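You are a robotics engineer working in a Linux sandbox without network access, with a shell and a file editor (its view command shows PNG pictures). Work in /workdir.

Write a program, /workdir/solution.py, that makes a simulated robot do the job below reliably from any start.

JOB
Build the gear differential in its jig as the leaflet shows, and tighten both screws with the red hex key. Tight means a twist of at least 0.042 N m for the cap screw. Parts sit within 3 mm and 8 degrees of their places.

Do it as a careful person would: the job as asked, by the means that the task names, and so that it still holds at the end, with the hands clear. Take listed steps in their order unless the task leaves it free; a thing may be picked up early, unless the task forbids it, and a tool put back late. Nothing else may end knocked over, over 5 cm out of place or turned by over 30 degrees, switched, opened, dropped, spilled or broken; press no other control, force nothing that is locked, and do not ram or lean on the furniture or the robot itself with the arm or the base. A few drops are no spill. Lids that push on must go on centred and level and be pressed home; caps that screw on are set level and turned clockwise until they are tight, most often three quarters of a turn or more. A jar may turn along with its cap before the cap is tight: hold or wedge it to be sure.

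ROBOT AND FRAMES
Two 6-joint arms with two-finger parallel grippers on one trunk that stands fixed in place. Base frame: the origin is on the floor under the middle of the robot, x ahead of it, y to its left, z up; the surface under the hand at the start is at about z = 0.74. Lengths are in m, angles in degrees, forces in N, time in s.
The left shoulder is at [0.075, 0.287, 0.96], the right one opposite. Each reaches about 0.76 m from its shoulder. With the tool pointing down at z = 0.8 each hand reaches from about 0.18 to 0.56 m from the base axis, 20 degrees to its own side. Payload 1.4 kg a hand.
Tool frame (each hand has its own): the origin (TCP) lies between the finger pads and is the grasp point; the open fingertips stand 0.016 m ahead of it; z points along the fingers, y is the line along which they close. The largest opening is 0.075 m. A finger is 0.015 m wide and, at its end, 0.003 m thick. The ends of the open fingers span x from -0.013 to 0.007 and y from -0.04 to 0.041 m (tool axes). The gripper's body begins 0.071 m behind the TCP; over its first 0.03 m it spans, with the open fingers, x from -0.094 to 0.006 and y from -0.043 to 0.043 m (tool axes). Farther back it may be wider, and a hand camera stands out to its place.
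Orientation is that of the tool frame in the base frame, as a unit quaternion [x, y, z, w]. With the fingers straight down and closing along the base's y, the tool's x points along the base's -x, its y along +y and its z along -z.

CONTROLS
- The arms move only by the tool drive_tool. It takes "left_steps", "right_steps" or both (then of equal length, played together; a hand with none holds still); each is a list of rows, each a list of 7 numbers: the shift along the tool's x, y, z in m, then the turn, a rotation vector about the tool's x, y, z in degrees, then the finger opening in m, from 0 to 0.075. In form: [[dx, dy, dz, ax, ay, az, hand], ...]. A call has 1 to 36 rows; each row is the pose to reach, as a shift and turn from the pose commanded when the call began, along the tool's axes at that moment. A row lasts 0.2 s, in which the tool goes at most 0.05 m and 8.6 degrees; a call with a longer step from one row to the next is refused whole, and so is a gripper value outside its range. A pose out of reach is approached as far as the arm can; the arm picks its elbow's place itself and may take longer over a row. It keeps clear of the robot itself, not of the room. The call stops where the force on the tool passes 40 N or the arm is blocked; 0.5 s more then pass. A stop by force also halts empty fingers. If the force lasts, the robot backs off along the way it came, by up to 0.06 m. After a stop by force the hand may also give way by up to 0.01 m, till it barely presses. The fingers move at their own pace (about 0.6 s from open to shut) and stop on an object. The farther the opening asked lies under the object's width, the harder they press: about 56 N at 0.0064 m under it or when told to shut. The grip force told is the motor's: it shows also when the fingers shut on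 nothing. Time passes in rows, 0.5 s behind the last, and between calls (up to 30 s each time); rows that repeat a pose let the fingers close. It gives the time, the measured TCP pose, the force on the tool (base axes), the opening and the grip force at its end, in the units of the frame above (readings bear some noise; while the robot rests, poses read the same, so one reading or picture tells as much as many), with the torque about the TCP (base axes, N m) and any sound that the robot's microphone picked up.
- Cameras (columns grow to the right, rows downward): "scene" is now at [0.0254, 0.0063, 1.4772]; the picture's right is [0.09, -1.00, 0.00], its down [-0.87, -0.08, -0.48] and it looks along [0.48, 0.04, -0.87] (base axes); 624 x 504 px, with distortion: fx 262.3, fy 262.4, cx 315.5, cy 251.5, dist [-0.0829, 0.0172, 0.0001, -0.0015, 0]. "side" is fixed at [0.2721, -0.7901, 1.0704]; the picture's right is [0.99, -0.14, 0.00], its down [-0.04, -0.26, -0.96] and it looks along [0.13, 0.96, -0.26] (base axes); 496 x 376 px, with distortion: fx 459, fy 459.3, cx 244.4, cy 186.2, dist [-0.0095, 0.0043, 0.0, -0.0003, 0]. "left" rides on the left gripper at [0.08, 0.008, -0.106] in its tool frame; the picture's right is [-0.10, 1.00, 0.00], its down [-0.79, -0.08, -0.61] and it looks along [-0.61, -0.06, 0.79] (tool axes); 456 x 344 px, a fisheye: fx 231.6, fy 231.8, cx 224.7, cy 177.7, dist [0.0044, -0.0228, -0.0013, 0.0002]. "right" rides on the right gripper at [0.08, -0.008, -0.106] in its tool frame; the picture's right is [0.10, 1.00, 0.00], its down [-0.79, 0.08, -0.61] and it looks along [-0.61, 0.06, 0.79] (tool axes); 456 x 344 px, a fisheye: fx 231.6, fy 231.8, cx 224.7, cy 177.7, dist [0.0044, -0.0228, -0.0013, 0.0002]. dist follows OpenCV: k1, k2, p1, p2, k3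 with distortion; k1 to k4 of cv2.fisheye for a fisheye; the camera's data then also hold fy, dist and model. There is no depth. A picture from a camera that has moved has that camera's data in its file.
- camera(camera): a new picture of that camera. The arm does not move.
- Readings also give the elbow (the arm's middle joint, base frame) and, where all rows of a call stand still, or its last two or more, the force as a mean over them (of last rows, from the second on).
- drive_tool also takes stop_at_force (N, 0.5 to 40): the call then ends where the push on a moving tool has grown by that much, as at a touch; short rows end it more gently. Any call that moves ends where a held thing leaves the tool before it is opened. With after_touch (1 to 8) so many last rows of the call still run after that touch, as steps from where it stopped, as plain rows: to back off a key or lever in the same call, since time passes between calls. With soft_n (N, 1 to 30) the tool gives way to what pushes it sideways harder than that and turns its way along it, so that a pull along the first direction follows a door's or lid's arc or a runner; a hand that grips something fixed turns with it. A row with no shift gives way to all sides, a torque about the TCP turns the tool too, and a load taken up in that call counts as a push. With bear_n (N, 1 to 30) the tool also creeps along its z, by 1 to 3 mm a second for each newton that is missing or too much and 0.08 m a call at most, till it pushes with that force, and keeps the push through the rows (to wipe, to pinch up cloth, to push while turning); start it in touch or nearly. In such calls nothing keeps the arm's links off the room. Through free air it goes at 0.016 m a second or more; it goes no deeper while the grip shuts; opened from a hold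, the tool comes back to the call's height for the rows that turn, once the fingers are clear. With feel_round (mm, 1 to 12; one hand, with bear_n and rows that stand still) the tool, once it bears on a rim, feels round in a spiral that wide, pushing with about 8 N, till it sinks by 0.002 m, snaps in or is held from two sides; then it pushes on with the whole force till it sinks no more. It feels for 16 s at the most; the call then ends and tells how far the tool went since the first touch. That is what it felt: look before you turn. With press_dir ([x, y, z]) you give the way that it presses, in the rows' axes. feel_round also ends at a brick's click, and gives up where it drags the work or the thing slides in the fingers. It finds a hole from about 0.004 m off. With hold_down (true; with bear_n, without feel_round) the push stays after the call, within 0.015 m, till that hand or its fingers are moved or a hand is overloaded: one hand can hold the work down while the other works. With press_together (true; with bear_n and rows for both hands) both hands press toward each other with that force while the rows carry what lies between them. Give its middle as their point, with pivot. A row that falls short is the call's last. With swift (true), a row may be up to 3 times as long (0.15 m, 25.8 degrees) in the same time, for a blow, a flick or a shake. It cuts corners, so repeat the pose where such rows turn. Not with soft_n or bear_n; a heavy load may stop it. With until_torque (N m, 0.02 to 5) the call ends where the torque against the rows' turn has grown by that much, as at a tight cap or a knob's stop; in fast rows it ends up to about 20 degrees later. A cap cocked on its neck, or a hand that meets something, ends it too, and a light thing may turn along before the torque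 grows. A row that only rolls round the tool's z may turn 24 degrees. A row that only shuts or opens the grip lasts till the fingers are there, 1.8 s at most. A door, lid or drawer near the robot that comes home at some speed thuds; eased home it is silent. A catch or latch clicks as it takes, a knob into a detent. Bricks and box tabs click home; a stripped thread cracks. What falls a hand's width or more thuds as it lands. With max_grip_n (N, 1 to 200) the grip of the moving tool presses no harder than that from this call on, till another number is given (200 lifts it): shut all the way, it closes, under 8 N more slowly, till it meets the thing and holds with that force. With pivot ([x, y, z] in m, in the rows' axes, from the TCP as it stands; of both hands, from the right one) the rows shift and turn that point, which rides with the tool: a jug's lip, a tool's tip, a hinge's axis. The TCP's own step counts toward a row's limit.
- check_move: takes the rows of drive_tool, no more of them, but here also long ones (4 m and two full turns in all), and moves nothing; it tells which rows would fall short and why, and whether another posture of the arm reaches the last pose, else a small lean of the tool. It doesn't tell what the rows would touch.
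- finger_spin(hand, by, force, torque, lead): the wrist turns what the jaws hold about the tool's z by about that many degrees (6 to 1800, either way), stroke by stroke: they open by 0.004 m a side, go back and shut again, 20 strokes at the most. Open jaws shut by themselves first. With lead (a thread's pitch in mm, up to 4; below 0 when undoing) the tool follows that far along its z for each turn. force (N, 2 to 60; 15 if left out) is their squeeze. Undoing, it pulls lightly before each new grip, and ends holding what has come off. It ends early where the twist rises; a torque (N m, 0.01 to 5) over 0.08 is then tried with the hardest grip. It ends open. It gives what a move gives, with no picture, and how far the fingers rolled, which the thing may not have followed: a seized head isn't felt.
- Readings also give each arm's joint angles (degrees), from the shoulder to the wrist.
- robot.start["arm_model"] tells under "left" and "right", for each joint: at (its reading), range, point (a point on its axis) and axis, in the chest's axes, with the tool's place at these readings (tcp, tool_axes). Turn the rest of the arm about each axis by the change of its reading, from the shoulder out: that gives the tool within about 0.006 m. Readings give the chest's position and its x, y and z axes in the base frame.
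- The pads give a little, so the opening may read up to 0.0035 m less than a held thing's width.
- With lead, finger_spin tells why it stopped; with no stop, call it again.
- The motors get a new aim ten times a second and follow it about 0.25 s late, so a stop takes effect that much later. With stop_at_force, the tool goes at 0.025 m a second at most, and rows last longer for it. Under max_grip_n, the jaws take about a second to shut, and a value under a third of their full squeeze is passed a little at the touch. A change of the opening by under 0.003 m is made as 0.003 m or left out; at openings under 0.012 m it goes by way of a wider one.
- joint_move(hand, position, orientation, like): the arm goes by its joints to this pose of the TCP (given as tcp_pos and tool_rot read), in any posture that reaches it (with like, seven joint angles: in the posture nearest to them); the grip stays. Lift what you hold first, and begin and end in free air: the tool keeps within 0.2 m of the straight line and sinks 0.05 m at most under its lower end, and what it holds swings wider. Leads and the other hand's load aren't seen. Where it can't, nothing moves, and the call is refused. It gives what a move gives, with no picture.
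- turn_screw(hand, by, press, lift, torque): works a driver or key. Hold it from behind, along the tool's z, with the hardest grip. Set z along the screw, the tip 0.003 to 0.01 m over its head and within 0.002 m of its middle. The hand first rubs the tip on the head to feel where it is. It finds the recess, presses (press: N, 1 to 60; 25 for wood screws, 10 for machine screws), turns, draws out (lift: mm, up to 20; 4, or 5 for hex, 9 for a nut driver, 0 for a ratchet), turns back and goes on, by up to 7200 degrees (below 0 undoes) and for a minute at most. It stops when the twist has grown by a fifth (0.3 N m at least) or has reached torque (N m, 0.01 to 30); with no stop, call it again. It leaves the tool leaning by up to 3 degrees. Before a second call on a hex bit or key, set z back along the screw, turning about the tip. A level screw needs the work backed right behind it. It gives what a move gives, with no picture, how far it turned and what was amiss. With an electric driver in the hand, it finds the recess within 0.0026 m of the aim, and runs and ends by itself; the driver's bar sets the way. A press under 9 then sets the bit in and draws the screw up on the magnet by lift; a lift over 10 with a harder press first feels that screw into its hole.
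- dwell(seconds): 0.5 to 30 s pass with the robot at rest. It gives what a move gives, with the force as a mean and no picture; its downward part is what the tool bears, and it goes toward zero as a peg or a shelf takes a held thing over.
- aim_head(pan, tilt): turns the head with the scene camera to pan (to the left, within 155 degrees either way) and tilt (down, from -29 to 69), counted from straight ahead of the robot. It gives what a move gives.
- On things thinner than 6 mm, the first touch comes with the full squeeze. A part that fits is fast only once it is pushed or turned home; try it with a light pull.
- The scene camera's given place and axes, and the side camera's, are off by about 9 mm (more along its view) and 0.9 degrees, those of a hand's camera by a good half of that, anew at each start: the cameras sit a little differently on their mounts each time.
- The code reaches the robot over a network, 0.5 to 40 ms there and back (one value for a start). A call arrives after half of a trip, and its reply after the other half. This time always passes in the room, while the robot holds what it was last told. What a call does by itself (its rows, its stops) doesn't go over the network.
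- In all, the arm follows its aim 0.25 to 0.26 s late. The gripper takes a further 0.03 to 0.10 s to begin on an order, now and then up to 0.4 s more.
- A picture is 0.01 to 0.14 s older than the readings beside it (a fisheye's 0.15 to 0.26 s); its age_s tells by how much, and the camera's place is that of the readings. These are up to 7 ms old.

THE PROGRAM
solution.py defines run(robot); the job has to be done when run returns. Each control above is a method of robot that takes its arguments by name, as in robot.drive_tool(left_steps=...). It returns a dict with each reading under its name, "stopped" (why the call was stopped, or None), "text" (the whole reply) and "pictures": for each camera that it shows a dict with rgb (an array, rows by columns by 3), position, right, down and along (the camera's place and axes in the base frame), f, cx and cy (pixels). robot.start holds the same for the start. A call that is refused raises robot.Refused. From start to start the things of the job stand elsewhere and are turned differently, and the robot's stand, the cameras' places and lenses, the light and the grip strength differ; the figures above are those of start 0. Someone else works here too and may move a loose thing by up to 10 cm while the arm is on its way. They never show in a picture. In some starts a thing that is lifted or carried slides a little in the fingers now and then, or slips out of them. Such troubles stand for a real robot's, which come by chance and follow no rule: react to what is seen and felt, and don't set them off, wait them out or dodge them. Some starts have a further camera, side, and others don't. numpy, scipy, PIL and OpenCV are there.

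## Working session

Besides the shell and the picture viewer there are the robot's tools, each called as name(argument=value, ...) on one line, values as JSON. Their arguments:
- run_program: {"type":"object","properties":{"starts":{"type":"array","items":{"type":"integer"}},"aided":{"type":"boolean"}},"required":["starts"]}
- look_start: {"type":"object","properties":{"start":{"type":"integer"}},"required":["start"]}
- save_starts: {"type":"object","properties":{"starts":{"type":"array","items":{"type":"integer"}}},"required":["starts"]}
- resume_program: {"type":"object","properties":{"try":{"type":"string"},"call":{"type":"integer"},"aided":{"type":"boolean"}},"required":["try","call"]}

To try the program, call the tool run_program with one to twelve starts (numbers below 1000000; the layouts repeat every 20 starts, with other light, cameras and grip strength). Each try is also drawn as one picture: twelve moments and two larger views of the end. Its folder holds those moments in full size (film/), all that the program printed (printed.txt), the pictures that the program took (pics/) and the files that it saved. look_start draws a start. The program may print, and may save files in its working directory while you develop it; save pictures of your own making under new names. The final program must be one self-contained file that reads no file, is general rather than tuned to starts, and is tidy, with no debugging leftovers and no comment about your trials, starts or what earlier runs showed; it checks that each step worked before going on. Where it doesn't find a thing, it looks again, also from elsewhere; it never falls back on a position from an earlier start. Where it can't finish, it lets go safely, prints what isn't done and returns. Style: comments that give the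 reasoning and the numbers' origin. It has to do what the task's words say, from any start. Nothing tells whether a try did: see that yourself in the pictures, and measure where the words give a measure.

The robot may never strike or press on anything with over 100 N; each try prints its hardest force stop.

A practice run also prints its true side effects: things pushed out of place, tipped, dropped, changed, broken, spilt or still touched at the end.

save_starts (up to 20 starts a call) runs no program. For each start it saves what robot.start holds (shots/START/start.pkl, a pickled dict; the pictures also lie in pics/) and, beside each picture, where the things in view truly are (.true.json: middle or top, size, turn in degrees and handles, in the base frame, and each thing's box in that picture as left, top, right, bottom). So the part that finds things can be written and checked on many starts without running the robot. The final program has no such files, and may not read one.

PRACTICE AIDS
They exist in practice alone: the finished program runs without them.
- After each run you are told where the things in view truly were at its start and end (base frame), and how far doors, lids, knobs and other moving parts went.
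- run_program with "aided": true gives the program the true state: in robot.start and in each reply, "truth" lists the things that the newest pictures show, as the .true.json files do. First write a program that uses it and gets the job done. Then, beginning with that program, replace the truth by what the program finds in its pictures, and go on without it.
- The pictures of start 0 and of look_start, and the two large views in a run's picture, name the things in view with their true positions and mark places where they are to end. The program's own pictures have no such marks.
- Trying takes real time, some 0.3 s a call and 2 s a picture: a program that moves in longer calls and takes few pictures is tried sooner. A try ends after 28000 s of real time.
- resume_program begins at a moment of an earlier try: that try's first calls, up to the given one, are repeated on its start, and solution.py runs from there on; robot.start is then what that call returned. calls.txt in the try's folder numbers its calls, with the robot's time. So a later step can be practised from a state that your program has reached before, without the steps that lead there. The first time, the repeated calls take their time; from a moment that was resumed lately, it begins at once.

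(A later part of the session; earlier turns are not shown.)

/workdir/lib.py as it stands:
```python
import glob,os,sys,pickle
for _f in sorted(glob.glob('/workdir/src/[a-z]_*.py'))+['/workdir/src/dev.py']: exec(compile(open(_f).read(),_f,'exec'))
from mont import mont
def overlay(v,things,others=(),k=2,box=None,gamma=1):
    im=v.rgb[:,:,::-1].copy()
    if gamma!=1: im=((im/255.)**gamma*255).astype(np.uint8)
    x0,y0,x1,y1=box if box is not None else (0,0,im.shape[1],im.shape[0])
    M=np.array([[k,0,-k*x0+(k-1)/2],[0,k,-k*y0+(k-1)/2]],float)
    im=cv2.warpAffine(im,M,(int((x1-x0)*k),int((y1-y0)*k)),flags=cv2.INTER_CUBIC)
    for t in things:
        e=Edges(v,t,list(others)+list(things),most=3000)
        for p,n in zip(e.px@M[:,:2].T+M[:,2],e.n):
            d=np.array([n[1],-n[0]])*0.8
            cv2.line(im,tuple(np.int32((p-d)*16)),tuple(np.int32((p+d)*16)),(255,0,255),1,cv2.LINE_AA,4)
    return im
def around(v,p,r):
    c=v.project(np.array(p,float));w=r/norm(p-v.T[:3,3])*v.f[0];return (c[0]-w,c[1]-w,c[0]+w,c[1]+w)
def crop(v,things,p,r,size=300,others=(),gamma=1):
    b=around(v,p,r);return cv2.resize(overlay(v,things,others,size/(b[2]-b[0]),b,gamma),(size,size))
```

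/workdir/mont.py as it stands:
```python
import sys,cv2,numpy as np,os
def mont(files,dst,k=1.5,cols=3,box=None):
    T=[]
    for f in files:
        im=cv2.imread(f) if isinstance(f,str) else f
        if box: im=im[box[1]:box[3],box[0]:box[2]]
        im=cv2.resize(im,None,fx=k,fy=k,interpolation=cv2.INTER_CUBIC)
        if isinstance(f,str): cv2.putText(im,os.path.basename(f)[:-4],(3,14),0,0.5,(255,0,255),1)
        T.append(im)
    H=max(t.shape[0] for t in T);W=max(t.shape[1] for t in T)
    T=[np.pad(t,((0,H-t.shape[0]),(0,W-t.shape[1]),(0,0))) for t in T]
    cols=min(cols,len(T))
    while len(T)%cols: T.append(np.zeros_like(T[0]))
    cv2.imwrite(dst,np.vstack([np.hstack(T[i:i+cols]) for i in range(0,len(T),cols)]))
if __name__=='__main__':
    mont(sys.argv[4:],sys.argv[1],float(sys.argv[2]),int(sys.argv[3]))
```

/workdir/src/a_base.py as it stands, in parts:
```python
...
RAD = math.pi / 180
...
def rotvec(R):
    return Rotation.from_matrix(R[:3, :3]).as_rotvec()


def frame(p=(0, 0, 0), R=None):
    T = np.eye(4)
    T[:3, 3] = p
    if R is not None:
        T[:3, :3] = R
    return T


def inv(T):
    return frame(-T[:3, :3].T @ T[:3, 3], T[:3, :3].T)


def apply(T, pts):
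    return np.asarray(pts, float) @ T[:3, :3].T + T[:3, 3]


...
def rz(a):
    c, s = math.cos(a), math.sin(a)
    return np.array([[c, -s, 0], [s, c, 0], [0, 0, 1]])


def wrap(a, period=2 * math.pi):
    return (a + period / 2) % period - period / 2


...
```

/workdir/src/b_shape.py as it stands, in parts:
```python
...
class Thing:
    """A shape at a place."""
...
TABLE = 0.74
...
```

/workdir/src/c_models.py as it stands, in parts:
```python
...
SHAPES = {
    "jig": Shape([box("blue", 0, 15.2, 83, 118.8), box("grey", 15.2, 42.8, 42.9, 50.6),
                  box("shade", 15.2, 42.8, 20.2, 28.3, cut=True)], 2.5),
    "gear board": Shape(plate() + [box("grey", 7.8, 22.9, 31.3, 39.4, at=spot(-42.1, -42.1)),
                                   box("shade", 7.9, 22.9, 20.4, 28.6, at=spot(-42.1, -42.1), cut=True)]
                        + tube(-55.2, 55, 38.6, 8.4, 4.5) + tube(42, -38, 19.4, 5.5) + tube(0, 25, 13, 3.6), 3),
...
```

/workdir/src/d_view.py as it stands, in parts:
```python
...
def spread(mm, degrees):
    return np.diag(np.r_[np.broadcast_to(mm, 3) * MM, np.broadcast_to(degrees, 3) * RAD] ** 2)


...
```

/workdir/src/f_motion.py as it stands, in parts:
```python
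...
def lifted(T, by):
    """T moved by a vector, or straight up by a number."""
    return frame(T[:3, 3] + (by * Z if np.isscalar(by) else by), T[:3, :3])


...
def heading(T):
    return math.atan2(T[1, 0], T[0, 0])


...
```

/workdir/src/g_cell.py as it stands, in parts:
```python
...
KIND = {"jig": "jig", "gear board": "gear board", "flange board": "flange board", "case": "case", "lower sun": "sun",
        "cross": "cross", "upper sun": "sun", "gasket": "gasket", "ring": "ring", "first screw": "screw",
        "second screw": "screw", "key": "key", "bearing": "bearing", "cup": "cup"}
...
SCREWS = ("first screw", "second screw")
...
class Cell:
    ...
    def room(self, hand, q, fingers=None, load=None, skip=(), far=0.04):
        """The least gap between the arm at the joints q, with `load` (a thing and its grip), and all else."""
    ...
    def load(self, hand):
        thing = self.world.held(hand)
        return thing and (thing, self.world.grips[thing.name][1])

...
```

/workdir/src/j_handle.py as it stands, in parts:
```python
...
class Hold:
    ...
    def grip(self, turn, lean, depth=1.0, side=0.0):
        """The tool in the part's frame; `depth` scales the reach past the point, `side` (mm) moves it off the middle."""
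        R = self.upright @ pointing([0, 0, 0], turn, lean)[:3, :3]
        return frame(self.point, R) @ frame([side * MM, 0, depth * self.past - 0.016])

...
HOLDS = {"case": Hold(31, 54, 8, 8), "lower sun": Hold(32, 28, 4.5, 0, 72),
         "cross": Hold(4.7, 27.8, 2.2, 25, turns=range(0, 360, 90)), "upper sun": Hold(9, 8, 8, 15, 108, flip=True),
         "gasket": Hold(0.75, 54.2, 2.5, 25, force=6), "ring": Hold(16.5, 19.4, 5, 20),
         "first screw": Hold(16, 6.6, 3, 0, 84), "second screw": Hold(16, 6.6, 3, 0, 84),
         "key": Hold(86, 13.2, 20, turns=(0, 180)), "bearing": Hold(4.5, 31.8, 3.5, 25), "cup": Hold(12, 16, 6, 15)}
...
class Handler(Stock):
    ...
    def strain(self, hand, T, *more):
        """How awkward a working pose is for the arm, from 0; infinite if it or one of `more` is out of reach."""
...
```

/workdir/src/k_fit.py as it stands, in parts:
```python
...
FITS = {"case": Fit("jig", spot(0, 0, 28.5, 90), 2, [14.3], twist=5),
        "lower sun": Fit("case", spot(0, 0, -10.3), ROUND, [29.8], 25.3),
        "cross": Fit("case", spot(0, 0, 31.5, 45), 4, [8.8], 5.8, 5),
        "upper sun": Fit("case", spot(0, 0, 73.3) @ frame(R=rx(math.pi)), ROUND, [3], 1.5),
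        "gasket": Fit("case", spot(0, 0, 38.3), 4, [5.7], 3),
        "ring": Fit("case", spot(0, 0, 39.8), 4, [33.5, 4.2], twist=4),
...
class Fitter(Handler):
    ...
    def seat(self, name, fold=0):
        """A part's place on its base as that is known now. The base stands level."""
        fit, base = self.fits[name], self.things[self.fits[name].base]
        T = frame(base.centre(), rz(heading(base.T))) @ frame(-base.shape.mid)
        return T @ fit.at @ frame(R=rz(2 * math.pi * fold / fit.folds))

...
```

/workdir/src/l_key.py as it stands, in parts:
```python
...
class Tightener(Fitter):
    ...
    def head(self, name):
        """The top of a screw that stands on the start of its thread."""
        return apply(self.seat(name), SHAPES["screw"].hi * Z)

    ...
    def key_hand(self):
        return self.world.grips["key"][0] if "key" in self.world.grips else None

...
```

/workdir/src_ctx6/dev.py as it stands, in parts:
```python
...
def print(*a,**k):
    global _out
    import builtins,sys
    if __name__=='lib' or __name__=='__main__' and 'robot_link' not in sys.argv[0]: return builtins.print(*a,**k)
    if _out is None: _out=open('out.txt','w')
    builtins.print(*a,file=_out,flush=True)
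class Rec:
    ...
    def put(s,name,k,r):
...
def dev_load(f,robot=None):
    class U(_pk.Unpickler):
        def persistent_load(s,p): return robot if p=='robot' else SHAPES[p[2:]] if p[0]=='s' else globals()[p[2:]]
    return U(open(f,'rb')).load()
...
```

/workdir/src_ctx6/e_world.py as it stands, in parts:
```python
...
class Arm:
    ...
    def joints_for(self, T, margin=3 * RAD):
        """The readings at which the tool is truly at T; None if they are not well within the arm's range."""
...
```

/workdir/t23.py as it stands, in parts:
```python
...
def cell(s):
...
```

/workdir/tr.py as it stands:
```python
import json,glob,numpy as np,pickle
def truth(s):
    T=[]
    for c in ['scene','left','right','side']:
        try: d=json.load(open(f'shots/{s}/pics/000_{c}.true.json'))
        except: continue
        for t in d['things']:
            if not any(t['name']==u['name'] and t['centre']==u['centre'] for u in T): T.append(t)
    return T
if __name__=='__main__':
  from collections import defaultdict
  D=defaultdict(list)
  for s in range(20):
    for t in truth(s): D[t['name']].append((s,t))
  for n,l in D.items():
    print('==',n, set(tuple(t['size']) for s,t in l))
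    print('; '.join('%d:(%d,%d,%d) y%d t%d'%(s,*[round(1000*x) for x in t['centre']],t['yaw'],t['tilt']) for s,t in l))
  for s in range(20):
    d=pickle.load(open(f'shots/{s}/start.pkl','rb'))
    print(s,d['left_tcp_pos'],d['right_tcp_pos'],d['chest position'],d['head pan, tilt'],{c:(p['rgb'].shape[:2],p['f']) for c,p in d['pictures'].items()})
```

View /workdir/view/a.png

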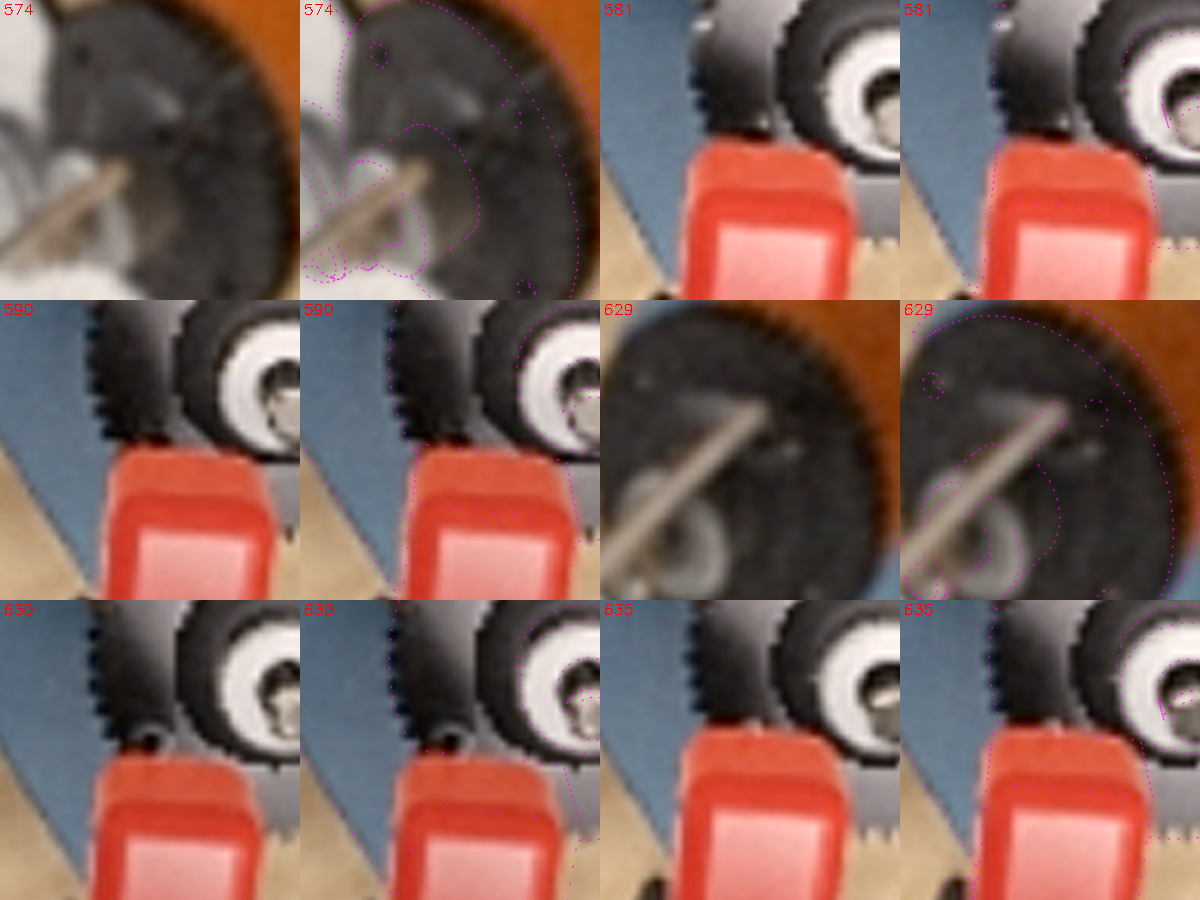

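```bash
cd /workdir; awk '/^plan key/{f=1} f' runs/036_start99/out.txt | cut -c1-170 | head -42; cat > jl.py <<'EOF'
import sys,pickle,numpy as np
run,a,b,h=sys.argv[1],int(sys.argv[2]),int(sys.argv[3]),sys.argv[4]
import glob
f=open(glob.glob('runs/%s*'%run)[0]+'/log.pkl','rb');i=-1
while True:
    try: n,k,r,_=pickle.load(f)
    except EOFError: break
    i+=1
    if i>b: break
    if i>=a and n!='camera':
        tr=[(t['name'][:3],t['centre'],t['yaw'],t['tilt']) for t in r.get('truth',[]) if len(sys.argv)>5 and sys.argv[5] in t['name']]
        print(i,n[:5],len(k.get(h+'_steps',[])),'t%.1f'%r['t'],r[h+'_joint angles'],r[h+'_tcp_pos'],r[h+'_ft_force'],r[h+'_opening'],r[h+'_grip_force'],(r['stopped'] or '')[:40],tr or '')
EOF
```

```text
plan key right 2.74 [ 24.  21. 114.  37. -11. -69.] [ 24.  20. 112.  40. -11. -69.] 0.029 lean 10 [ 0.  0. -4.] to [ 392. -184.  758.] tilt 0
 look 436 right flange board 0.95|jig 0.76|gear board 0.95|key 0.78 [ 0.2  0.1  0.4 -0.2 -0.1  0.2] v1.7 m1 
 look 438 right flange board 0.94|jig 0.74|key 0.83 [-0.5  0.5 -0.5  0.   0.4 -0.1] v1.0 m2 
  settle 0 [ 1.2   0.21  0.39  0.25  0.24 -0.3 ]
 look 440 right flange board 0.93|jig 0.73|key 0.70 [-0.2  0.4 -0.5 -0.   0.1  0. ] v1.0 m0 
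  settle 7 [ 0.79  0.64  2.14  0.35 -0.37  0.03]
 look 449 right flange board 0.93|jig 0.73|key 0.60 [-0.2  0.2 -0.3 -0.   0.2  0. ] v0.9 m1 
  settle 2 [-0.25 -0.24 -0.59 -0.08  0.21  0.06]
gripped 0.0133 [ 0.5  0.1  0.6  0.1 -0.2 -0.1]
 look 453 right flange board 0.93|jig 0.76|key 0.48 [-0.2  0.  -0.2  0.3 -0.3  1. ] v2.9 m1 
 look 455 right flange board 0.94 
in hand 0.0133 [ 0.4  0.4  0.6  0.3 -0.5 -1.1]
sweep first screw right [497. 313.]
 look 457 right flange board 0.89|jig 0.85|gear board 0.96|ring 0.61|case 0.74 
 look 459 right flange board 0.88|jig 0.87|gear board 0.95|ring 0.65|case 0.74 
 look 461 left gear board 0.95|flange board 0.93|jig 0.87|key 0.87 [ 0.6 -1.8  0.1 -0.3 -0.3 -0.2] v1.8 m2 
 look 462 right flange board 0.90|jig 0.86|gear board 0.95|ring 0.65|case 0.68 
   watch 0.59 0.73 [ 0.8  1.5 -1.9  0.2  0.1  0.1] None 
   observed [-0.5 -0.9  0.9 -0.3 -0.   0. ] at point [-0.5 -0.8  0.9]
 look 465 right flange board 0.88|jig 0.64|gear board 0.96|ring 0.66|case 0.20 
   watch 0.42 0.53 [-0.1 -0.6 -0.6 -0.7 -0.  -0.1] None 
  settle 7 [-16.29 -24.2   -6.17  -4.     2.35  -1.66]
 look 474 right flange board 0.94|jig 0.61|gear board 0.97|ring 0.70|case 0.29 
   watch 0.42 0.52 [-1.3  0.5 -1.1 -0.1  0.5 -0.1] None 
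  settle 7 [-14.37 -20.17  -1.83  -3.01   2.15   0.63]
 stroke 0 miss 0 head [-0.  -0.  -1.8] hover [18.3 26.9 12.2]
    beside [16.4 24.1 -8.6]
the right arm can't reach there; trying again
glide off right [ 0.083  0.262  1.39  -3.861  0.008 -0.089] None t: 854.1

sweep first screw right [492. 308.]
 look 487 right flange board 0.91|jig 0.86|gear board 0.96|ring 0.67|case 0.73 
   watch 0.43 0.65 [ 5.5  4.7 -3.3  2.7 -3.3 -0. ] (np.int64(574), np.float64(0.8937282229965157)) SLIP
 look 489 right flange board 0.93|jig 0.86|gear board 0.97|ring 0.68|case 0.82 
 look 491 left gear board 0.94|flange board 0.95|jig 0.86|key 0.85 [ 0.6 -1.6  0.1  0.2 -0.5 -0. ] v1.9 m2 
 look 492 right flange board 0.90|jig 0.86|gear board 0.96|ring 0.67|case 0.78 
   watch 0.54 0.66 [ 0.9  1.4 -1.3  0.5 -0.3 -0.1] None 
   observed [-0.3 -0.4  0.9  0.3 -0.3 -0. ] at point [-0.4 -0.5  0.9]
the right arm can't reach there; trying again
glide off right [ 0.039  1.167 -1.551 -4.139 -0.002 -0.07 ] None t: 874.1

there is no room to turn the first screw; trying again
```

```bash
cd /workdir; python3 jl.py 036_start99 455 494 right | cut -c1-150; python3 - <<'EOF'
from lib import *
c=dev_load('runs/036_start99/cp_second_screw.pkl')
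print(c.things['jig'].T[:3,3],c.head('first screw'),c.head('second screw'),(c.right.fix[:6]/RAD).round(1))
EOF
cat t32.py
```

```text
456 drive 29 t810.9 [53.4, 56.3, 0.0, 35.9, 75.3, 88.7, 5.1] [0.3492, 0.1027, 0.9128] [0.0, 0.7, -0.5] 0.0133 52.8  
458 drive 7 t813.2 [53.5, 56.0, 0.0, 33.9, 76.4, 88.7, 5.5] [0.3498, 0.1054, 0.9247] [0.5, 0.0, -0.7] 0.0133 52.7  
460 drive 0 t816.5 [53.5, 56.0, 0.0, 33.9, 76.3, 88.7, 5.5] [0.3498, 0.1054, 0.9245] [-0.1, -0.1, 0.3] 0.0133 54.0  
463 drive 0 t819.6 [53.5, 56.0, 0.0, 33.9, 76.3, 88.7, 5.5] [0.3497, 0.1054, 0.9244] [-0.5, 0.1, -0.1] 0.0133 52.7  
464 drive 18 t823.7 [56.1, 55.9, 0.0, 35.8, 82.7, 77.7, -83.9] [0.3476, 0.1148, 0.916] [0.1, 0.3, 0.2] 0.0133 52.7  
466 drive 5 t825.6 [56.0, 56.2, 0.0, 34.8, 82.7, 77.8, -81.2] [0.3489, 0.1155, 0.9175] [1.3, 0.5, 1.0] 0.0133 52.8  
467 drive 5 t827.2 [56.0, 56.3, 0.0, 33.9, 82.5, 77.5, -83.3] [0.3511, 0.1201, 0.921] [-1.9, -3.2, -2.1] 0.0133 53.8  
468 drive 5 t828.7 [56.0, 57.6, 0.0, 33.2, 82.6, 77.4, -85.5] [0.3526, 0.1222, 0.9135] [-0.3, 0.8, 0.1] 0.0133 52.9  
469 drive 5 t830.2 [56.0, 57.4, 0.0, 33.1, 82.4, 77.5, -84.4] [0.3532, 0.1226, 0.9159] [-1.5, -2.5, -1.8] 0.0133 53.3  
470 drive 5 t831.7 [56.0, 57.3, 0.0, 32.1, 82.2, 77.4, -85.2] [0.356, 0.1262, 0.9214] [-2.2, -1.7, -1.9] 0.0133 52.8  
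471 drive 5 t833.3 [56.0, 57.4, 0.0, 31.1, 82.1, 77.5, -85.6] [0.3579, 0.1292, 0.9252] [-1.0, -2.6, -0.2] 0.0133 52.7  
472 drive 5 t834.8 [55.9, 58.2, 0.0, 30.7, 81.9, 77.4, -85.8] [0.3592, 0.1308, 0.9211] [-1.4, -2.1, -1.7] 0.0133 53.1  
473 drive 5 t836.4 [55.9, 58.2, 0.0, 31.0, 81.9, 77.5, -85.8] [0.3589, 0.1301, 0.9192] [-2.3, -2.3, -1.3] 0.0133 52.3  
475 drive 5 t838.3 [56.0, 58.2, 0.0, 31.4, 81.9, 77.5, -85.8] [0.3578, 0.1289, 0.9168] [-2.1, -4.1, -0.9] 0.0133 53.1  
476 drive 5 t839.8 [56.0, 58.1, 0.0, 30.5, 81.7, 77.7, -84.3] [0.3596, 0.131, 0.9227] [-2.3, -2.5, -1.2] 0.0133 52.4  
477 drive 5 t841.4 [56.0, 58.9, 0.0, 29.2, 81.9, 77.7, -84.3] [0.3608, 0.1332, 0.9214] [0.3, 0.9, -0.1] 0.0133 53.2  
478 drive 5 t842.9 [56.1, 58.8, 0.0, 29.8, 81.7, 77.8, -85.0] [0.3603, 0.1331, 0.9203] [-0.4, -0.7, -1.6] 0.0133 53.2  
479 drive 5 t844.4 [56.1, 58.8, 0.0, 30.6, 81.8, 77.7, -85.7] [0.3589, 0.1314, 0.9159] [-2.3, -3.2, -1.4] 0.0133 53.2  
480 drive 5 t846.0 [56.1, 58.4, 0.0, 30.8, 81.9, 77.9, -84.3] [0.3581, 0.1289, 0.9178] [-1.4, -1.6, -1.4] 0.0133 52.8  
481 drive 5 t847.5 [56.0, 58.5, 0.0, 30.8, 82.0, 77.9, -83.4] [0.3579, 0.1277, 0.9167] [-0.5, -0.7, -1.3] 0.0133 53.1  
482 drive 5 t849.0 [56.0, 58.1, 0.0, 30.2, 81.5, 77.7, -83.4] [0.3604, 0.1316, 0.9242] [-1.9, -3.3, -1.1] 0.0133 53.1  
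483 drive 2 t850.0 [56.0, 60.7, 0.0, 29.9, 81.3, 77.7, -83.4] [0.36, 0.1315, 0.9024] [-0.7, -0.3, 0.1] 0.0133 53.1  
484 drive 2 t851.0 [55.8, 60.6, 0.0, 30.4, 81.5, 77.5, -85.4] [0.3602, 0.13, 0.9007] [2.7, 3.1, -0.2] 0.0133 52.9  
485 drive 12 t854.1 [55.9, 62.1, 0.0, 27.8, 80.4, 77.5, -85.5] [0.3663, 0.1401, 0.9005] [-0.4, -0.2, -1.8] 0.0133 52.8  
486 drive 26 t860.2 [53.3, 56.4, 0.0, 34.2, 75.7, 89.0, 9.5] [0.3506, 0.1071, 0.9199] [-1.0, 0.1, 0.1] 0.0133 52.7  
488 drive 4 t861.8 [53.3, 55.8, 0.0, 35.7, 74.9, 89.3, 10.4] [0.3504, 0.1063, 0.9181] [1.2, 0.1, 0.1] 0.0133 52.9  
490 drive 0 t865.1 [53.3, 55.8, 0.0, 35.8, 74.8, 89.3, 10.4] [0.3502, 0.1063, 0.918] [-0.5, 0.1, -1.5] 0.0133 53.2  
493 drive 0 t868.1 [53.3, 55.8, 0.0, 35.8, 74.8, 89.3, 10.4] [0.3503, 0.1063, 0.9181] [-0.1, -0.1, -0.4] 0.0133 52.8  
494 drive 27 t874.1 [53.3, 61.2, 0.0, 21.4, 79.3, 89.3, 10.3] [0.3627, 0.123, 0.9368] [1.1, 0.9, -0.7] 0.0133 53.2  
[0.368 0.063 0.74 ] [0.368 0.085 0.824] [0.368 0.04  0.824] [-1.  -0.5  0.7  2.9  1.6  4.3]
from t23 import *
for s in range(20):
    c=cell(s)
    if 'key' not in c.things or 'jig' not in c.things: print(s,'-');continue
    for name in list(FITS)[:8]: c.world.put(Thing(name,SHAPES[KIND[name]],c.seat(name)),spread(1,1))
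    key=c.things['key'];o=''
    for h in c.hands:
        o+=' | '+h.name[0]
        for lean in (-45,-30,-15,0,15,30,45,60):
            ok=any(c.strain(h,key.T@HOLDS['key'].grip(t,lean),lifted(key.T@HOLDS['key'].grip(t,lean),.045))<9 for t in (0,180))
            g=HOLDS['key'].grip(0,lean)
            if ok: o+=' %d:%s'%(lean,'/'.join('%d'%round((b-a)/RAD) for a,b in (c.sweep(h,g,n) for n in SCREWS)))
    print(s,(c.things['jig'].T[:2,3]*1e3).round().astype(int),(key.T[:2,3]*1e3).round().astype(int),o,flush=True)
```

```bash
cd /workdir; cat t23.py | head -30; cat > t33.py <<'EOF'
from t23 import *
def sweep(c,hand,grip,name,bend):
    top,fine=c.head(name),[]
    for angle in np.arange(0,360,5)*RAD:
        low,high=(hand.joints_for(frame(top+up*Z,rz(angle))@grip,4*RAD) for up in (-0.008,0.008))
        fine.append(low is not None and high is not None and abs(low[4])<70*RAD and high[2]-hand.chain.crank>bend*RAD)
    count,first=max((len(list(itertools.takewhile(bool,(fine*2)[i:i+72]))),i) for i in range(72))
    return max(0,(count-1)*5)
for s in range(20):
    c=cell(s)
    if 'key' not in c.things or 'jig' not in c.things: print(s,'-');continue
    for name in list(FITS)[:8]: c.world.put(Thing(name,SHAPES[KIND[name]],c.seat(name)),spread(1,1))
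    key=c.things['key'];o=''
    for h in c.hands:
        o+=' | '+h.name[0]
        for lean in (-15,0,10,20,30,45,60,75):
            ok=any(c.strain(h,key.T@HOLDS['key'].grip(t,lean),lifted(key.T@HOLDS['key'].grip(t,lean),.045))<9 for t in (0,180))
            g=HOLDS['key'].grip(0,lean)
            w=min(sweep(c,h,g,n,32) for n in SCREWS)
            if w>=60 and (ok or lean in(0,20,45)): o+=' %d:%d%s'%(lean,w,'' if ok else 'x')
    print(s,(c.things['jig'].T[:2,3]*1e3).round().astype(int),(key.T[:2,3]*1e3).round().astype(int),o,flush=True)
EOF
python3 t33.py
```

```text
from ds import *
from lib import _tm
from tr import truth
class R:
    pass
def cell(s):
    r=R();r.start=pickle.load(open('shots/%d/start.pkl'%s,'rb'));c=Builder(r)
    for h in c.hands: h.q=h.joints_for(pointing([.25,math.copysign(.42,h.chain.base[1]),.98]))
    k=[i for i,x in enumerate(RUNS) if int(x[-2:])%20==s];T=truth(s)
    if k: T=dataset(RUNS[k[0]])[0]
    ns={v:k for k,v in TRUE_NAME.items()}
    for t in T:
        if 'leaflet' in t['name']: c.walls=[Thing('leaflet',Shape([Block("white", [(x, y, z) for z, front in ((0, -5), (280, 110)) for x, y in ((front, -220), (220, -220), (220, 220), (front, 220))])],20),frame([t['centre'][0]-.096,t['centre'][1],TABLE],rz((t['yaw']+90)*RAD)))]
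        for m in MARKS:
            if m in t['name']: c.world.put(Thing(m,SHAPES[m],frame([*t['centre'][:2],TABLE],rz((t['yaw']+90)*RAD))),spread(1,1))
    if k: al=dev_load('/tmp/found%d.pkl'%k[0])
    else: al=[Thing(ns[t['name']],SHAPES[ns[t['name']]],frame(t['centre'],rz(t['yaw']*RAD)@rx(t['tilt']*RAD))@frame(-SHAPES[ns[t['name']]].mid)) for t in T if t['name'] in ns]
    for th in sorted(al,key=lambda t:-t.T[2,2]):
        n=[n for n in KIND if KIND[n]==th.name and n not in c.things]
        if th.name=='sun' and th.T[2,2]<-.5: n=n[-1:]
        c.world.put(Thing(n[0],th.shape,th.T),spread(1,1))
    c.table=np.array([[.1,-.6],[.8,-.6],[.8,.6],[.1,.6]])
    for n in KIND:
        if n not in c.things and n in HOLDS and all(m in c.things for m in MARKS):
            t=Thing(n,SHAPES[KIND[n]],frame([.3,0,.8],HOLDS[n].upright));t.T=lifted(t.T,np.r_[c.free_spots(n)[0][:2]-t.centre()[:2],TABLE-lowest(t)]);c.world.put(t,spread(1,1))
    return c
if __name__=='__main__':
  for s in map(int,sys.argv[1:]):
    c=cell(s)
    if 'jig' not in c.things: continue
0 [355  20] [ 389 -218]  | l 0:235x 20:215x 45:180 60:165 75:105 | r 10:225 20:195 30:180 45:170 60:160
1 [355  20] [ 397 -229]  | l 0:235x 20:215x 45:180 60:165 75:105 | r 10:225 20:195 30:180 45:170
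2 [355 -30] [ 419 -292]  | l 20:190x 45:170x 75:110 | r 0:230 10:230 20:220 30:200 45:180
3 [355 -30] [ 413 -272]  | l 20:190x 45:170x 60:160 75:110 | r 0:230 10:230 20:220 30:200 45:180 60:165
4 [505 -30] [ 547 -291]  | l 45:95x | r 30:85 45:125x
5 [455 -80] [ 484 -327]  | l 45:100x | r 10:225 20:185 30:175 45:165 60:160
6 [455 120] [ 514 -153]  | l 0:70x 20:205x 45:175x 60:165 75:105 | r 45:75 60:105 75:120
7 [355  20] [ 433 -241]  | l 0:235x 20:215x 45:180x 60:165 75:105 | r 10:225 20:195 30:180 45:170 60:160
8 -
9 [455 120] [ 522 -141]  | l 0:70x 20:205x 45:175x 60:165 75:105 | r 45:75 60:105
10 [405  20] [ 461 -215]  | l 20:190x 45:170x 60:160 75:110 | r 20:140 30:150 45:160 60:155
11 [355 -30] [ 424 -291]  | l 20:190x 45:170x 75:110 | r 0:230 10:230 20:220 30:200 45:180
12 [405 -80] [ 461 -337]  | l 45:130x | r 0:230 10:230 20:220 30:200 45:180 60:160
13 [355 -30] [ 395 -269]  | l 20:190x 45:170x 60:160 75:110 | r 0:230 10:230 20:220 30:200 45:180
14 [405  70] [ 467 -191]  | l 0:235x 20:215x 45:175x 60:165 75:105 | r 30:105 45:135 60:140
15 [355 -30] [ 421 -284]  | l 20:190x 45:170x 75:110 | r 0:230 10:230 20:220 30:200 45:180
16 [355  70] [ 410 -188]  | l 0:235x 20:220x 45:180 60:160 75:100 | r 20:125 30:145 45:155 60:155 75:110
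17 [355  20] [ 411 -238]  | l 0:235x 20:215x 45:180x 60:165 75:105 | r 10:225 20:195 30:180 45:170 60:160
18 [505 -30] [ 512 -273]  | l 45:95x | r 30:85 45:125
19 [355  70] [ 380 -176]  | l 0:235x 20:220x 30:200 45:180 60:160 75:100 | r 20:125 30:145 45:155 60:155 75:110
```

```bash
cd /workdir; cat > t34.py <<'EOF'
from lib import *
c=dev_load('runs/036_start%s/cp_first_screw_tight.pkl'%sys.argv[1])
h=c.key_hand();key=c.things['key'];grip=inv(c.load(h)[1]);name=sys.argv[2]+' screw'
print(c.head(name),(h.fix[:6]/RAD).round(1),(rotvec(grip)/RAD).round(1),grip[2,:3].round(2))
skip = name, "ring", "case", "gasket", "left", "right"
for a in range(-60,180,15):
    T=frame(c.head(name)-.008*Z,rz(a*RAD))@grip;q=h.joints_for(T,0);q2=h.joints_for(lifted(T,.016),0)
    print(a,None if q is None else ((q/RAD).round(),None if q2 is None else (q2/RAD).round(),round(1e3*c.room(h,q,None,(key,inv(grip)),skip,.02),1)))
EOF
python3 t34.py 95 first
```

```text
[ 0.35  -0.011  0.824] [0.9 0.3 0.2 1.5 3.5 0.9] [  -1.  -165.7    2.4] [ 0.25 -0.03 -0.97]
-60 (array([ 32.,  31.,  87.,  61., -19.,  93.]), array([ 32.,  30.,  85.,  64., -19.,  93.]), np.float64(5.4))
-45 (array([ 32.,  37.,  78.,  68., -18.,  78.]), array([ 32.,  36.,  75.,  72., -18.,  78.]), np.float64(5.4))
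-30 (array([ 33.,  43.,  67.,  76., -16.,  63.]), array([ 33.,  42.,  64.,  79., -16.,  63.]), np.float64(5.4))
-15 (array([ 35.,  49.,  57.,  83., -14.,  50.]), array([ 35.,  49.,  53.,  86., -14.,  50.]), np.float64(5.4))
0 None
15 None
30 None
45 None
60 None
75 None
90 (array([ 52.,  52.,  50.,  86.,   6., -37.]), None, np.float64(5.4))
105 (array([ 53.,  46.,  61.,  79.,   8., -50.]), array([ 53.,  46.,  58.,  82.,   8., -50.]), np.float64(5.4))
120 (array([ 55.,  40.,  72.,  71.,   9., -64.]), array([ 55.,  40.,  69.,  74.,   9., -64.]), np.float64(5.4))
135 (array([ 56.,  34.,  82.,  64.,  10., -78.]), array([ 56.,  33.,  79.,  67.,  10., -78.]), np.float64(5.4))
150 (array([ 56.,  28.,  91.,  56.,  10., -94.]), array([ 56.,  27.,  88.,  60.,  10., -94.]), np.float64(5.4))
165 (array([  55.,   23.,   99.,   50.,    9., -110.]), array([  55.,   22.,   97.,   53.,    9., -110.]), np.float64(5.4))
```

```bash
cd /workdir; for s in 95 82; do echo == $s; awk '/CHECKPOINT gasket/{f=1} /CHECKPOINT second screw call/{f=0} f' runs/036_start$s/out.txt | grep -E "^plan|hover|touch|down|home|stirred|THING|observed|SLIP|in hand" | tr -d '\n' | sed 's/   hover/\nhover/g; s/plan /\nplan /g; s/   home/\nhome/g; s/  THING/\nTHING/g; s/   observed/\nobs/g; s/in hand/\nin hand/g' | sed -E 's/ +/ /g' | cut -c1-175; echo; done
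```

```text
== 95

THING ring found 1.01 [ 430.8 -164. 757.8] tilt 0 yaw 40 | truth [ 0.2 -0. 0.2] tilt 0 yaw 40
plan ring right 0.51 [18. 47. 87. 45. -4. 8.] [ 43. 42. 80. 56. -4. -16.] 0.035 lean 0 [ 0. -0. 11.] to [350. -32. 808.] tilt 0
in hand 0.0189 [ 0.2 0. 0.8 -0.1 -0.8 0.1]
hover 0 [ 0.5 0.6 36.9 0.5 0.4 0.1] touch [-0.6 -1. 28.1 -0.2 1.2 -0. ] down [-1.2 -0.6 20.7 -0.3 0.6 -0.2] [ 0.5 -0.2 -2.3]
hover 0 [ 0.7 0.5 6.3 0.1 0.1 -0.2] touch [-1. -1.3 -0.5 -0.6 0.8 -0.3] down [-0.5 -0.9 -0.3 -0.2 0.2 -0.2] [-0.8 -0.5 0.6]
home [-0.5 -0.9 -0.3 -0.2 0.2 -0.2] [-0.8 -0.5 0.6]
THING ring placed [354.5 -30. 818.4] tilt 0 yaw 90 | truth [-0.5 -0. 0.6] tilt 0 yaw 90
THING first screw found 1.11 [ 256.5 -196.6 748. ] tilt 0 yaw 0 | truth [-0.5 -0.4 1. ] tilt 0 yaw -100
plan first screw right 0.8 [ 36. 16. 143. 20. -4. -53.] [ 48. 43. 79. 56. -4. -41.] 0.023 lean 0 [ 0. 0. 13.] to [349. -11. 806.] tilt 0
in hand 0.0056 [ 0.5 0.3 1. 0.8 -0.3 -0.3]
hover 0 [ 0.5 0.4 12.8 -0.1 -0.2 1.1] touch [-1.1 -0.9 7. -0.7 0.3 1.1] down [-0.1 -1. 7.3 -0.3 -0.1 -0.1] [ 0.1 -0.1 4.3]
obs [-0. 0.1 -0.2 0.1 -0.1 -0. ] at point [-0. 0.1 -0.2]
hover 1 [ 0.6 0.5 11.7 -0. 0.1 0.5] touch [-1. -0.5 6.4 -0.5 0.6 0.5] down [-0.1 -0.5 7.1 0.1 -0.3 -0.1] [0.3 1.2 1.8]
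hover 2 [ 1.4 0.9 13.2 0.3 0.2 2.8] touch [ 0.4 -0.7 7.5 -0.2 0.8 2.7] down [ 0.7 0.3 7.2 -0.2 -0.1 -0.1] [0.4 0.6 3.2]
hover 3 [-0.2 0.7 10.5 0.1 -0.2 0.2] touch [-1.3 -0.5 6.4 -0.3 0.2 0.2] down [-0.4 -0.4 7. -0.1 -0. -0.2] [0.5 1. 4. ]
hover 4 [ 0.6 1.4 12.7 0.2 0.4 1.3] touch [-0.7 0.2 6.2 -0.4 0.9 1.3] down [-0.2 0.5 7. 0.1 -0.1 -0.3] [0.5 0.2 2.6]
hover 5 [ 0.6 -0. 11. 0.6 -0.7 -0.1] touch [-0.2 -1.3 6.5 0.1 -0.3 -0.1] down [ 2. 0.2 7. 0.3 -0.4 0.1] [-0.1 -0.3 2.8]
hover 6 [-0.1 1. 12.6 0.4 0.4 1.7] touch [-1.2 -0.6 6.4 -0.2 0.9 1.7] down [-1. -0.1 7. -0. -0. -0.3] [-0.8 1.1 3.6]
hover 7 [ 1.3 0.5 13.4 0.1 -0.1 -0.8] touch [ 0.1 -0.9 7. -0.5 0.5 -0.9] down [ 1. -0.3 7. 0. -0. -0.1] [1.1 0.6 2.9] watch 0.50 0.74 [-0.3 -0.6 0.4 -0.2 -0. 0. ] (np.int64(31
obs [ 0.4 -1.8 2.2 -0.3 -0.5 0. ] at point [ 0.4 -1.8 2.2]
hover 8 [ 1.4 1.8 13.2 0.4 0.1 0.7] touch [-0.1 0.1 6.1 -0.3 0.7 0.6] down [ 0.2 -0.2 1. -0.3 0.1 -0.2] [-0.4 0. -0.2]
home [ 0.3 0.3 -0.3 -0.3 0. -0.2] [0.4 0.8 0.6] stirred [ 0.3 -0.8 -0.9 -0.4 0.1 -0.3] [-1.2 -0.7 2.6]
THING first screw placed [355.2 -7.9 814.6] tilt 0 yaw 0 | truth [-0.2 0.9 0.4] tilt 0 yaw -108
THING second screw found 1.10 [ 373.2 -367.3 748.2] tilt 0 yaw -0 | truth [-0.2 0.3 0.8] tilt 0 yaw -118
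plan second screw right 1.27 [-20. 33. 114. 31. -3. 41.] [ 33. 27. 105. 46. -4. 108.] 0.023 lean 0 [ 0. 0. 13.] to [350. -55. 806.] tilt 0
in hand 0.0056 [ 0.5 0.5 0.7 -0.2 -0.6 -0.2]
hover 0 [ 1.1 0.3 12.5 0.1 -0.3 -1.2] touch [-1.1 -1.8 4.7 -0.7 0.6 -1.2] down [-0.3 -0.2 3.7 0. 0.1 0.3] [ 0.2 -0.3 -0.7]
home [ 0.6 -0.7 -1.3 -0.3 -0. -0.1] [1. 0.5 0.7] stirred [ 0.7 -0.6 -2.2 -0.5 -0.2 0.1] [ 1.5 -0.7 3. ]
THING second screw placed [355.2 -52. 814.5] tilt 0 yaw -14 | truth [-0.2 -0. 0.5] tilt 0 yaw -131

== 82

THING ring found 1.01 [ 430.6 -201.6 757.7] tilt 1 yaw 43 | truth [ 0.4 -0.4 0.3] tilt 0 yaw 43
plan ring right 0.48 [14. 47. 86. 48. -1. 4.] [ 44. 44. 77. 60. -2. -15.] 0.035 lean 0 [ 0. -0. 11.] to [356. -24. 808.] tilt 0
in hand 0.019 [-0.3 0.1 0.6 0. 0. -0.2]
hover 0 [ 0.4 0.4 35.8 -0.3 0. -0. ] touch [ 0.9 0.8 29.4 -0.5 0.2 -0.1] down [ 0. 0.5 23. -0.2 0.2 -0.1] [ 0.9 1.3 -1.3]
hover 0 [ 0.4 0.5 7.1 0. -0.4 -0. ] touch [-0.9 -0.9 -0.7 -0.6 0.3 -0. ] down [-0.6 -0.7 -0.2 -0.2 -0. -0.1] [ 0.6 -0.1 0.6]
home [-0.6 -0.7 -0.2 -0.2 -0. -0.1] [ 0.6 -0.1 0.6]
THING ring placed [354.7 -29.5 818.5] tilt 0 yaw 91 | truth [-0.7 -0.5 0.5] tilt 0 yaw 91
THING first screw found 1.22 [ 318.3 -321.2 755.6] tilt 0 yaw -0 | truth [ 0.7 -0.8 1.4] tilt 0 yaw 89
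plan first screw right 0.65 [-13. 23. 129. 29. -0. 50.] [ 48. 44. 76. 60. -2. -40.] 0.023 lean 0 [ 0. 0. 13.] to [354. -1. 806.] tilt 0
in hand 0.005 [ 0.5 -0. 0.7 -0.9 0.5 0.3] watch 0.76 0.91 [-0.1 1.6 0. 5.5 0.4 0.1] (np.int64(280), np.float64(0.9)) SLIP
obs [ 0.5 0.3 -0.2 0. 0. 0. ] at point [ 0.5 0.3 -0.2]
hover 0 [ 0.8 0.9 11.7 -0.3 -0.1 2. ] touch [-0.6 0.1 7. -0.8 0.3 2.1] down [ 0.5 -0.4 7.5 -0.2 -0.3 0.1] [-1.2 -0.8 2.5]
obs [ 0.3 -0.1 0.3 0.1 0. 0. ] at point [ 0.3 -0.1 0.3]
hover 1 [ 0.8 0.4 12. -0.1 -0.1 1.6] touch [-0.8 -1. 7.2 -0.7 0.4 1.5] down [ 0.4 -0.8 7.4 -0.3 -0.2 0.1] [1.8 2.5 5.9]
hover 2 [ 1.1 1.1 13.1 0.1 -0.1 0.7] touch [-0.1 -0.2 7.3 -0.5 0.4 0.7] down [ 0.5 0.2 7.7 0. -0.3 0.1] [1.2 1.7 4.9]
hover 3 [-0.3 0.4 12.8 0.3 0.1 1.2] touch [-1.4 -0.9 7.2 -0.3 0.6 1.2] down [-0.6 -0.9 7.7 -0.3 -0. 0.1] [1. 1.3 3.8]
hover 4 [ 0.4 1.5 13. 0.6 -0.2 -0.1] touch [-0.4 -0.2 7.4 -0. 0.2 -0.1] down [-0. 0.6 7.4 -0.1 -0.1 0.1] [-0.4 0.6 3.4]
hover 5 [ 0.5 0. 10.9 -0.2 0.1 1.1] touch [-0.2 -0.4 7.3 -0.6 0.3 1.1] down [ 0.8 0.3 7.8 -0.2 -0.1 0.2] [0.8 1.4 3.3]
hover 6 [-0.3 1.5 12.8 0.8 0.8 0.3] touch [-1.3 0.1 7.3 0.2 1.1 0.3] down [-0.4 0.1 7.7 -0.2 0.1 -0.2] [1.3 1. 3.6]
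hover 7 [ 1.4 0.2 12. 0.5 -0.2 0.4] touch [-0.1 -0.7 7. -0. 0.2 0.5] down [ 0.6 -0.7 7.1 0.1 -0. 0. ] [-0.3 0.6 2.8] watch 0.62 0.77 [-0.5 0.5 1.1 4.9 0.6 0.2] (np.int64(375),
obs [-0.1 0.7 -0.3 1.5 0.3 0. ] at point [-0.1 0.7 -0.3]
hover 8 [ 1.3 1.5 11.4 1.9 -0.9 6.8] touch [ 1.1 1.7 7.7 1.9 -0.8 7. ] down [ 0.5 1.6 3.4 -0.2 -0. -0.3] [-0.8 -1.2 -0.2]
home [ 0.8 1.4 0.9 0. -0.2 -0. ] [1.8 3.9 3.2] stirred [ 2.3 3.3 -1.2 0.5 -0.4 -0.1] [1.2 1.9 3.3]
THING first screw placed [355.1 -8.2 814.7] tilt 0 yaw 151 | truth [-0.1 0.2 0.3] tilt 0 yaw -120
THING second screw found 1.14 [ 377.9 -139.7 747.9] tilt 0 yaw -0 | truth [ 0.1 -0.3 1.1] tilt 0 yaw -110
plan second screw right 1.53 [26. 42. 97. 41. -1. -1.] [33. 31. 99. 51. -1. 95.] 0.023 lean 0 [ 0. -0. 13.] to [355. -46. 806.] tilt 0
in hand 0.0053 [-0.7 -0.1 -0.7 -0.9 -0.1 0.1]
hover 0 [ 0.9 0.7 11. -0.2 0.5 -2. ] touch [-1.1 -0.7 5.1 -0.8 1.2 -2. ] down [ 0.3 -0.1 0.9 0. 0.1 -0.1] [ 0.8 0.2 -0.1]
home [-0.5 -0.1 -0.9 0. 0.1 -0.2] [ 0.7 -0.3 1.4] stirred [-0.3 -1.7 -1.3 -0.2 0.1 -0.4] [-0.2 -0.4 2.1]
THING second screw placed [355.5 -51.7 814.4] tilt 0 yaw -90 | truth [-0.5 -0.3 0.6] tilt 0 yaw 157
```

```bash
cd /workdir; cat > t35.py <<'EOF'
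from lib import *
# ring/case estimate in saved views vs truth (relative to jig)
d=glob.glob('runs/%s*'%sys.argv[1])[0];f=open(d+'/log.pkl','rb');i=-1;tr={};lo,hi,st=map(int,sys.argv[2:5]);last=-99
while i<hi:
    try: n,k,r,_=pickle.load(f)
    except EOFError: break
    i+=1
    for t in r.get('truth',[]): tr[t['name']]=t
    if i>=lo and i-last>=st and os.path.exists(d+'/v/%04d.pkl'%i):
        v,th,w,tool=dev_load(d+'/v/%04d.pkl'%i);T={t.name:t for t in th};j=tr['differential jig'];last=i
        O=frame([*j['centre'][:2],TABLE],rz((j['yaw']+90)*RAD))@inv(T['jig'].T);o=''
        for a,b in(('case','differential case'),('ring','ring gear')):
            if a in T: o+=' %s est %s %.1f true %s %s'%(a,(apply(O@T[a].T,T[a].shape.mid)[:2]*1e3).round(1),wrap(heading(O@T[a].T),90*RAD)/RAD,(np.array(tr[b]['centre'][:2])*1e3).round(),tr[b]['yaw'])
        print(i,'jig',j['yaw'],o)
EOF
python3 t35.py 036_start95 300 900 40; python3 t35.py 036_start82 330 960 50
```

```text
301 jig -90.0  case est [355.6 -29.3] 0.3 true [355. -30.] -90.0 ring est [ 430.5 -163.9] 39.8 true [ 431. -164.] 40.0
344 jig -90.0  case est [355.3 -29.6] 0.7 true [355. -30.] -90.0 ring est [354.2 -30. ] 0.5 true [354. -30.] 90.0
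384 jig -90.0  case est [355.4 -29.4] 0.4 true [355. -30.] -90.0 ring est [354.5 -30. ] 0.3 true [354. -30.] 90.0
429 jig -90.0  case est [355.4 -29.1] 1.0 true [355. -30.] -90.0 ring est [354.7 -30.3] 0.6 true [354. -30.] 90.0
476 jig -90.0  case est [355.5 -29.2] 0.9 true [355. -30.] -90.0 ring est [355.  -29.9] 0.4 true [355. -30.] 90.0
516 jig -90.0  case est [355.  -29.2] 1.0 true [355. -30.] -90.0 ring est [354.9 -29.3] 0.6 true [355. -29.] 90.0
557 jig -90.0  case est [355.2 -30.5] 0.6 true [355. -30.] -90.0 ring est [355.1 -29.9] 0.2 true [355. -30.] 90.0
602 jig -90.0  case est [355.2 -30.4] 0.6 true [355. -30.] -90.0 ring est [355.3 -29.7] 1.0 true [355. -30.] 90.0
642 jig -90.0  case est [355.3 -30.4] 0.6 true [355. -30.] -90.0 ring est [355.3 -29.9] 1.0 true [355. -30.] 90.0
682 jig -90.0  case est [355.3 -30.4] 0.6 true [355. -30.] -90.0 ring est [355.5 -30. ] 0.9 true [355. -30.] 90.0
724 jig -90.0  case est [355.3 -30.4] 0.6 true [355. -30.] -90.0 ring est [355.6 -30. ] 0.6 true [355. -30.] 90.0
771 jig -90.0  case est [355.3 -30.4] 0.6 true [355. -30.] -90.0 ring est [355.6 -30.1] 0.7 true [355. -30.] 90.0
815 jig -90.0  case est [355.3 -30.4] 0.6 true [355. -30.] -90.0 ring est [355.7 -30.2] 0.4 true [355. -30.] 90.0
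855 jig -90.0  case est [355.3 -30.4] 0.6 true [355. -30.] -90.0 ring est [355.7 -30.2] -0.5 true [355. -30.] 90.0
899 jig -90.0  case est [355.3 -30.4] 0.6 true [355. -30.] -90.0 ring est [355.7 -30.2] -0.9 true [355. -30.] 90.0
330 jig -90.0  case est [355.4 -29.2] 1.2 true [355. -30.] 90.0 ring est [355.8 -28.7] 1.1 true [355. -29.] 91.0
380 jig -90.0  case est [355.6 -29.3] 1.0 true [355. -30.] 90.0 ring est [354.6 -29.9] 0.8 true [354. -30.] 91.0
432 jig -90.0  case est [355.4 -29. ] 0.9 true [355. -30.] 90.0 ring est [354.6 -30. ] 0.4 true [354. -30.] 91.0
484 jig -90.0  case est [355.4 -28.9] 0.8 true [355. -30.] 90.0 ring est [354.6 -30. ] 1.0 true [354. -30.] 91.0
534 jig -90.0  case est [355. -30.] 0.9 true [355. -30.] 90.0 ring est [355.4 -29.6] -0.1 true [355. -29.] 90.0
590 jig -90.0  case est [355.6 -29.8] 0.4 true [355. -30.] 90.0 ring est [355.7 -29.6] -0.1 true [355. -30.] 90.0
644 jig -90.0  case est [355.6 -29.8] 0.4 true [355. -30.] 90.0 ring est [355.6 -29.8] -0.2 true [355. -30.] 90.0
703 jig -90.0  case est [355.6 -29.8] 0.4 true [355. -30.] 91.0 ring est [355.6 -30. ] 0.1 true [355. -30.] 91.0
755 jig -90.0  case est [355.6 -29.8] 0.4 true [355. -30.] 90.0 ring est [355.5 -29.3] -0.1 true [355. -29.] 90.0
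812 jig -90.0  case est [355.6 -29.5] 0.7 true [355. -30.] 88.0 ring est [355.5 -29.4] -0.2 true [355. -30.] 88.0
871 jig -90.0  case est [355.6 -29.5] 0.6 true [355. -30.] 88.0 ring est [355.7 -29.6] -0.4 true [355. -30.] 88.0
930 jig -90.0  case est [355.6 -29.5] 0.6 true [355. -30.] 89.0 ring est [355.6 -29.4] -1.0 true [355. -30.] 89.0
```

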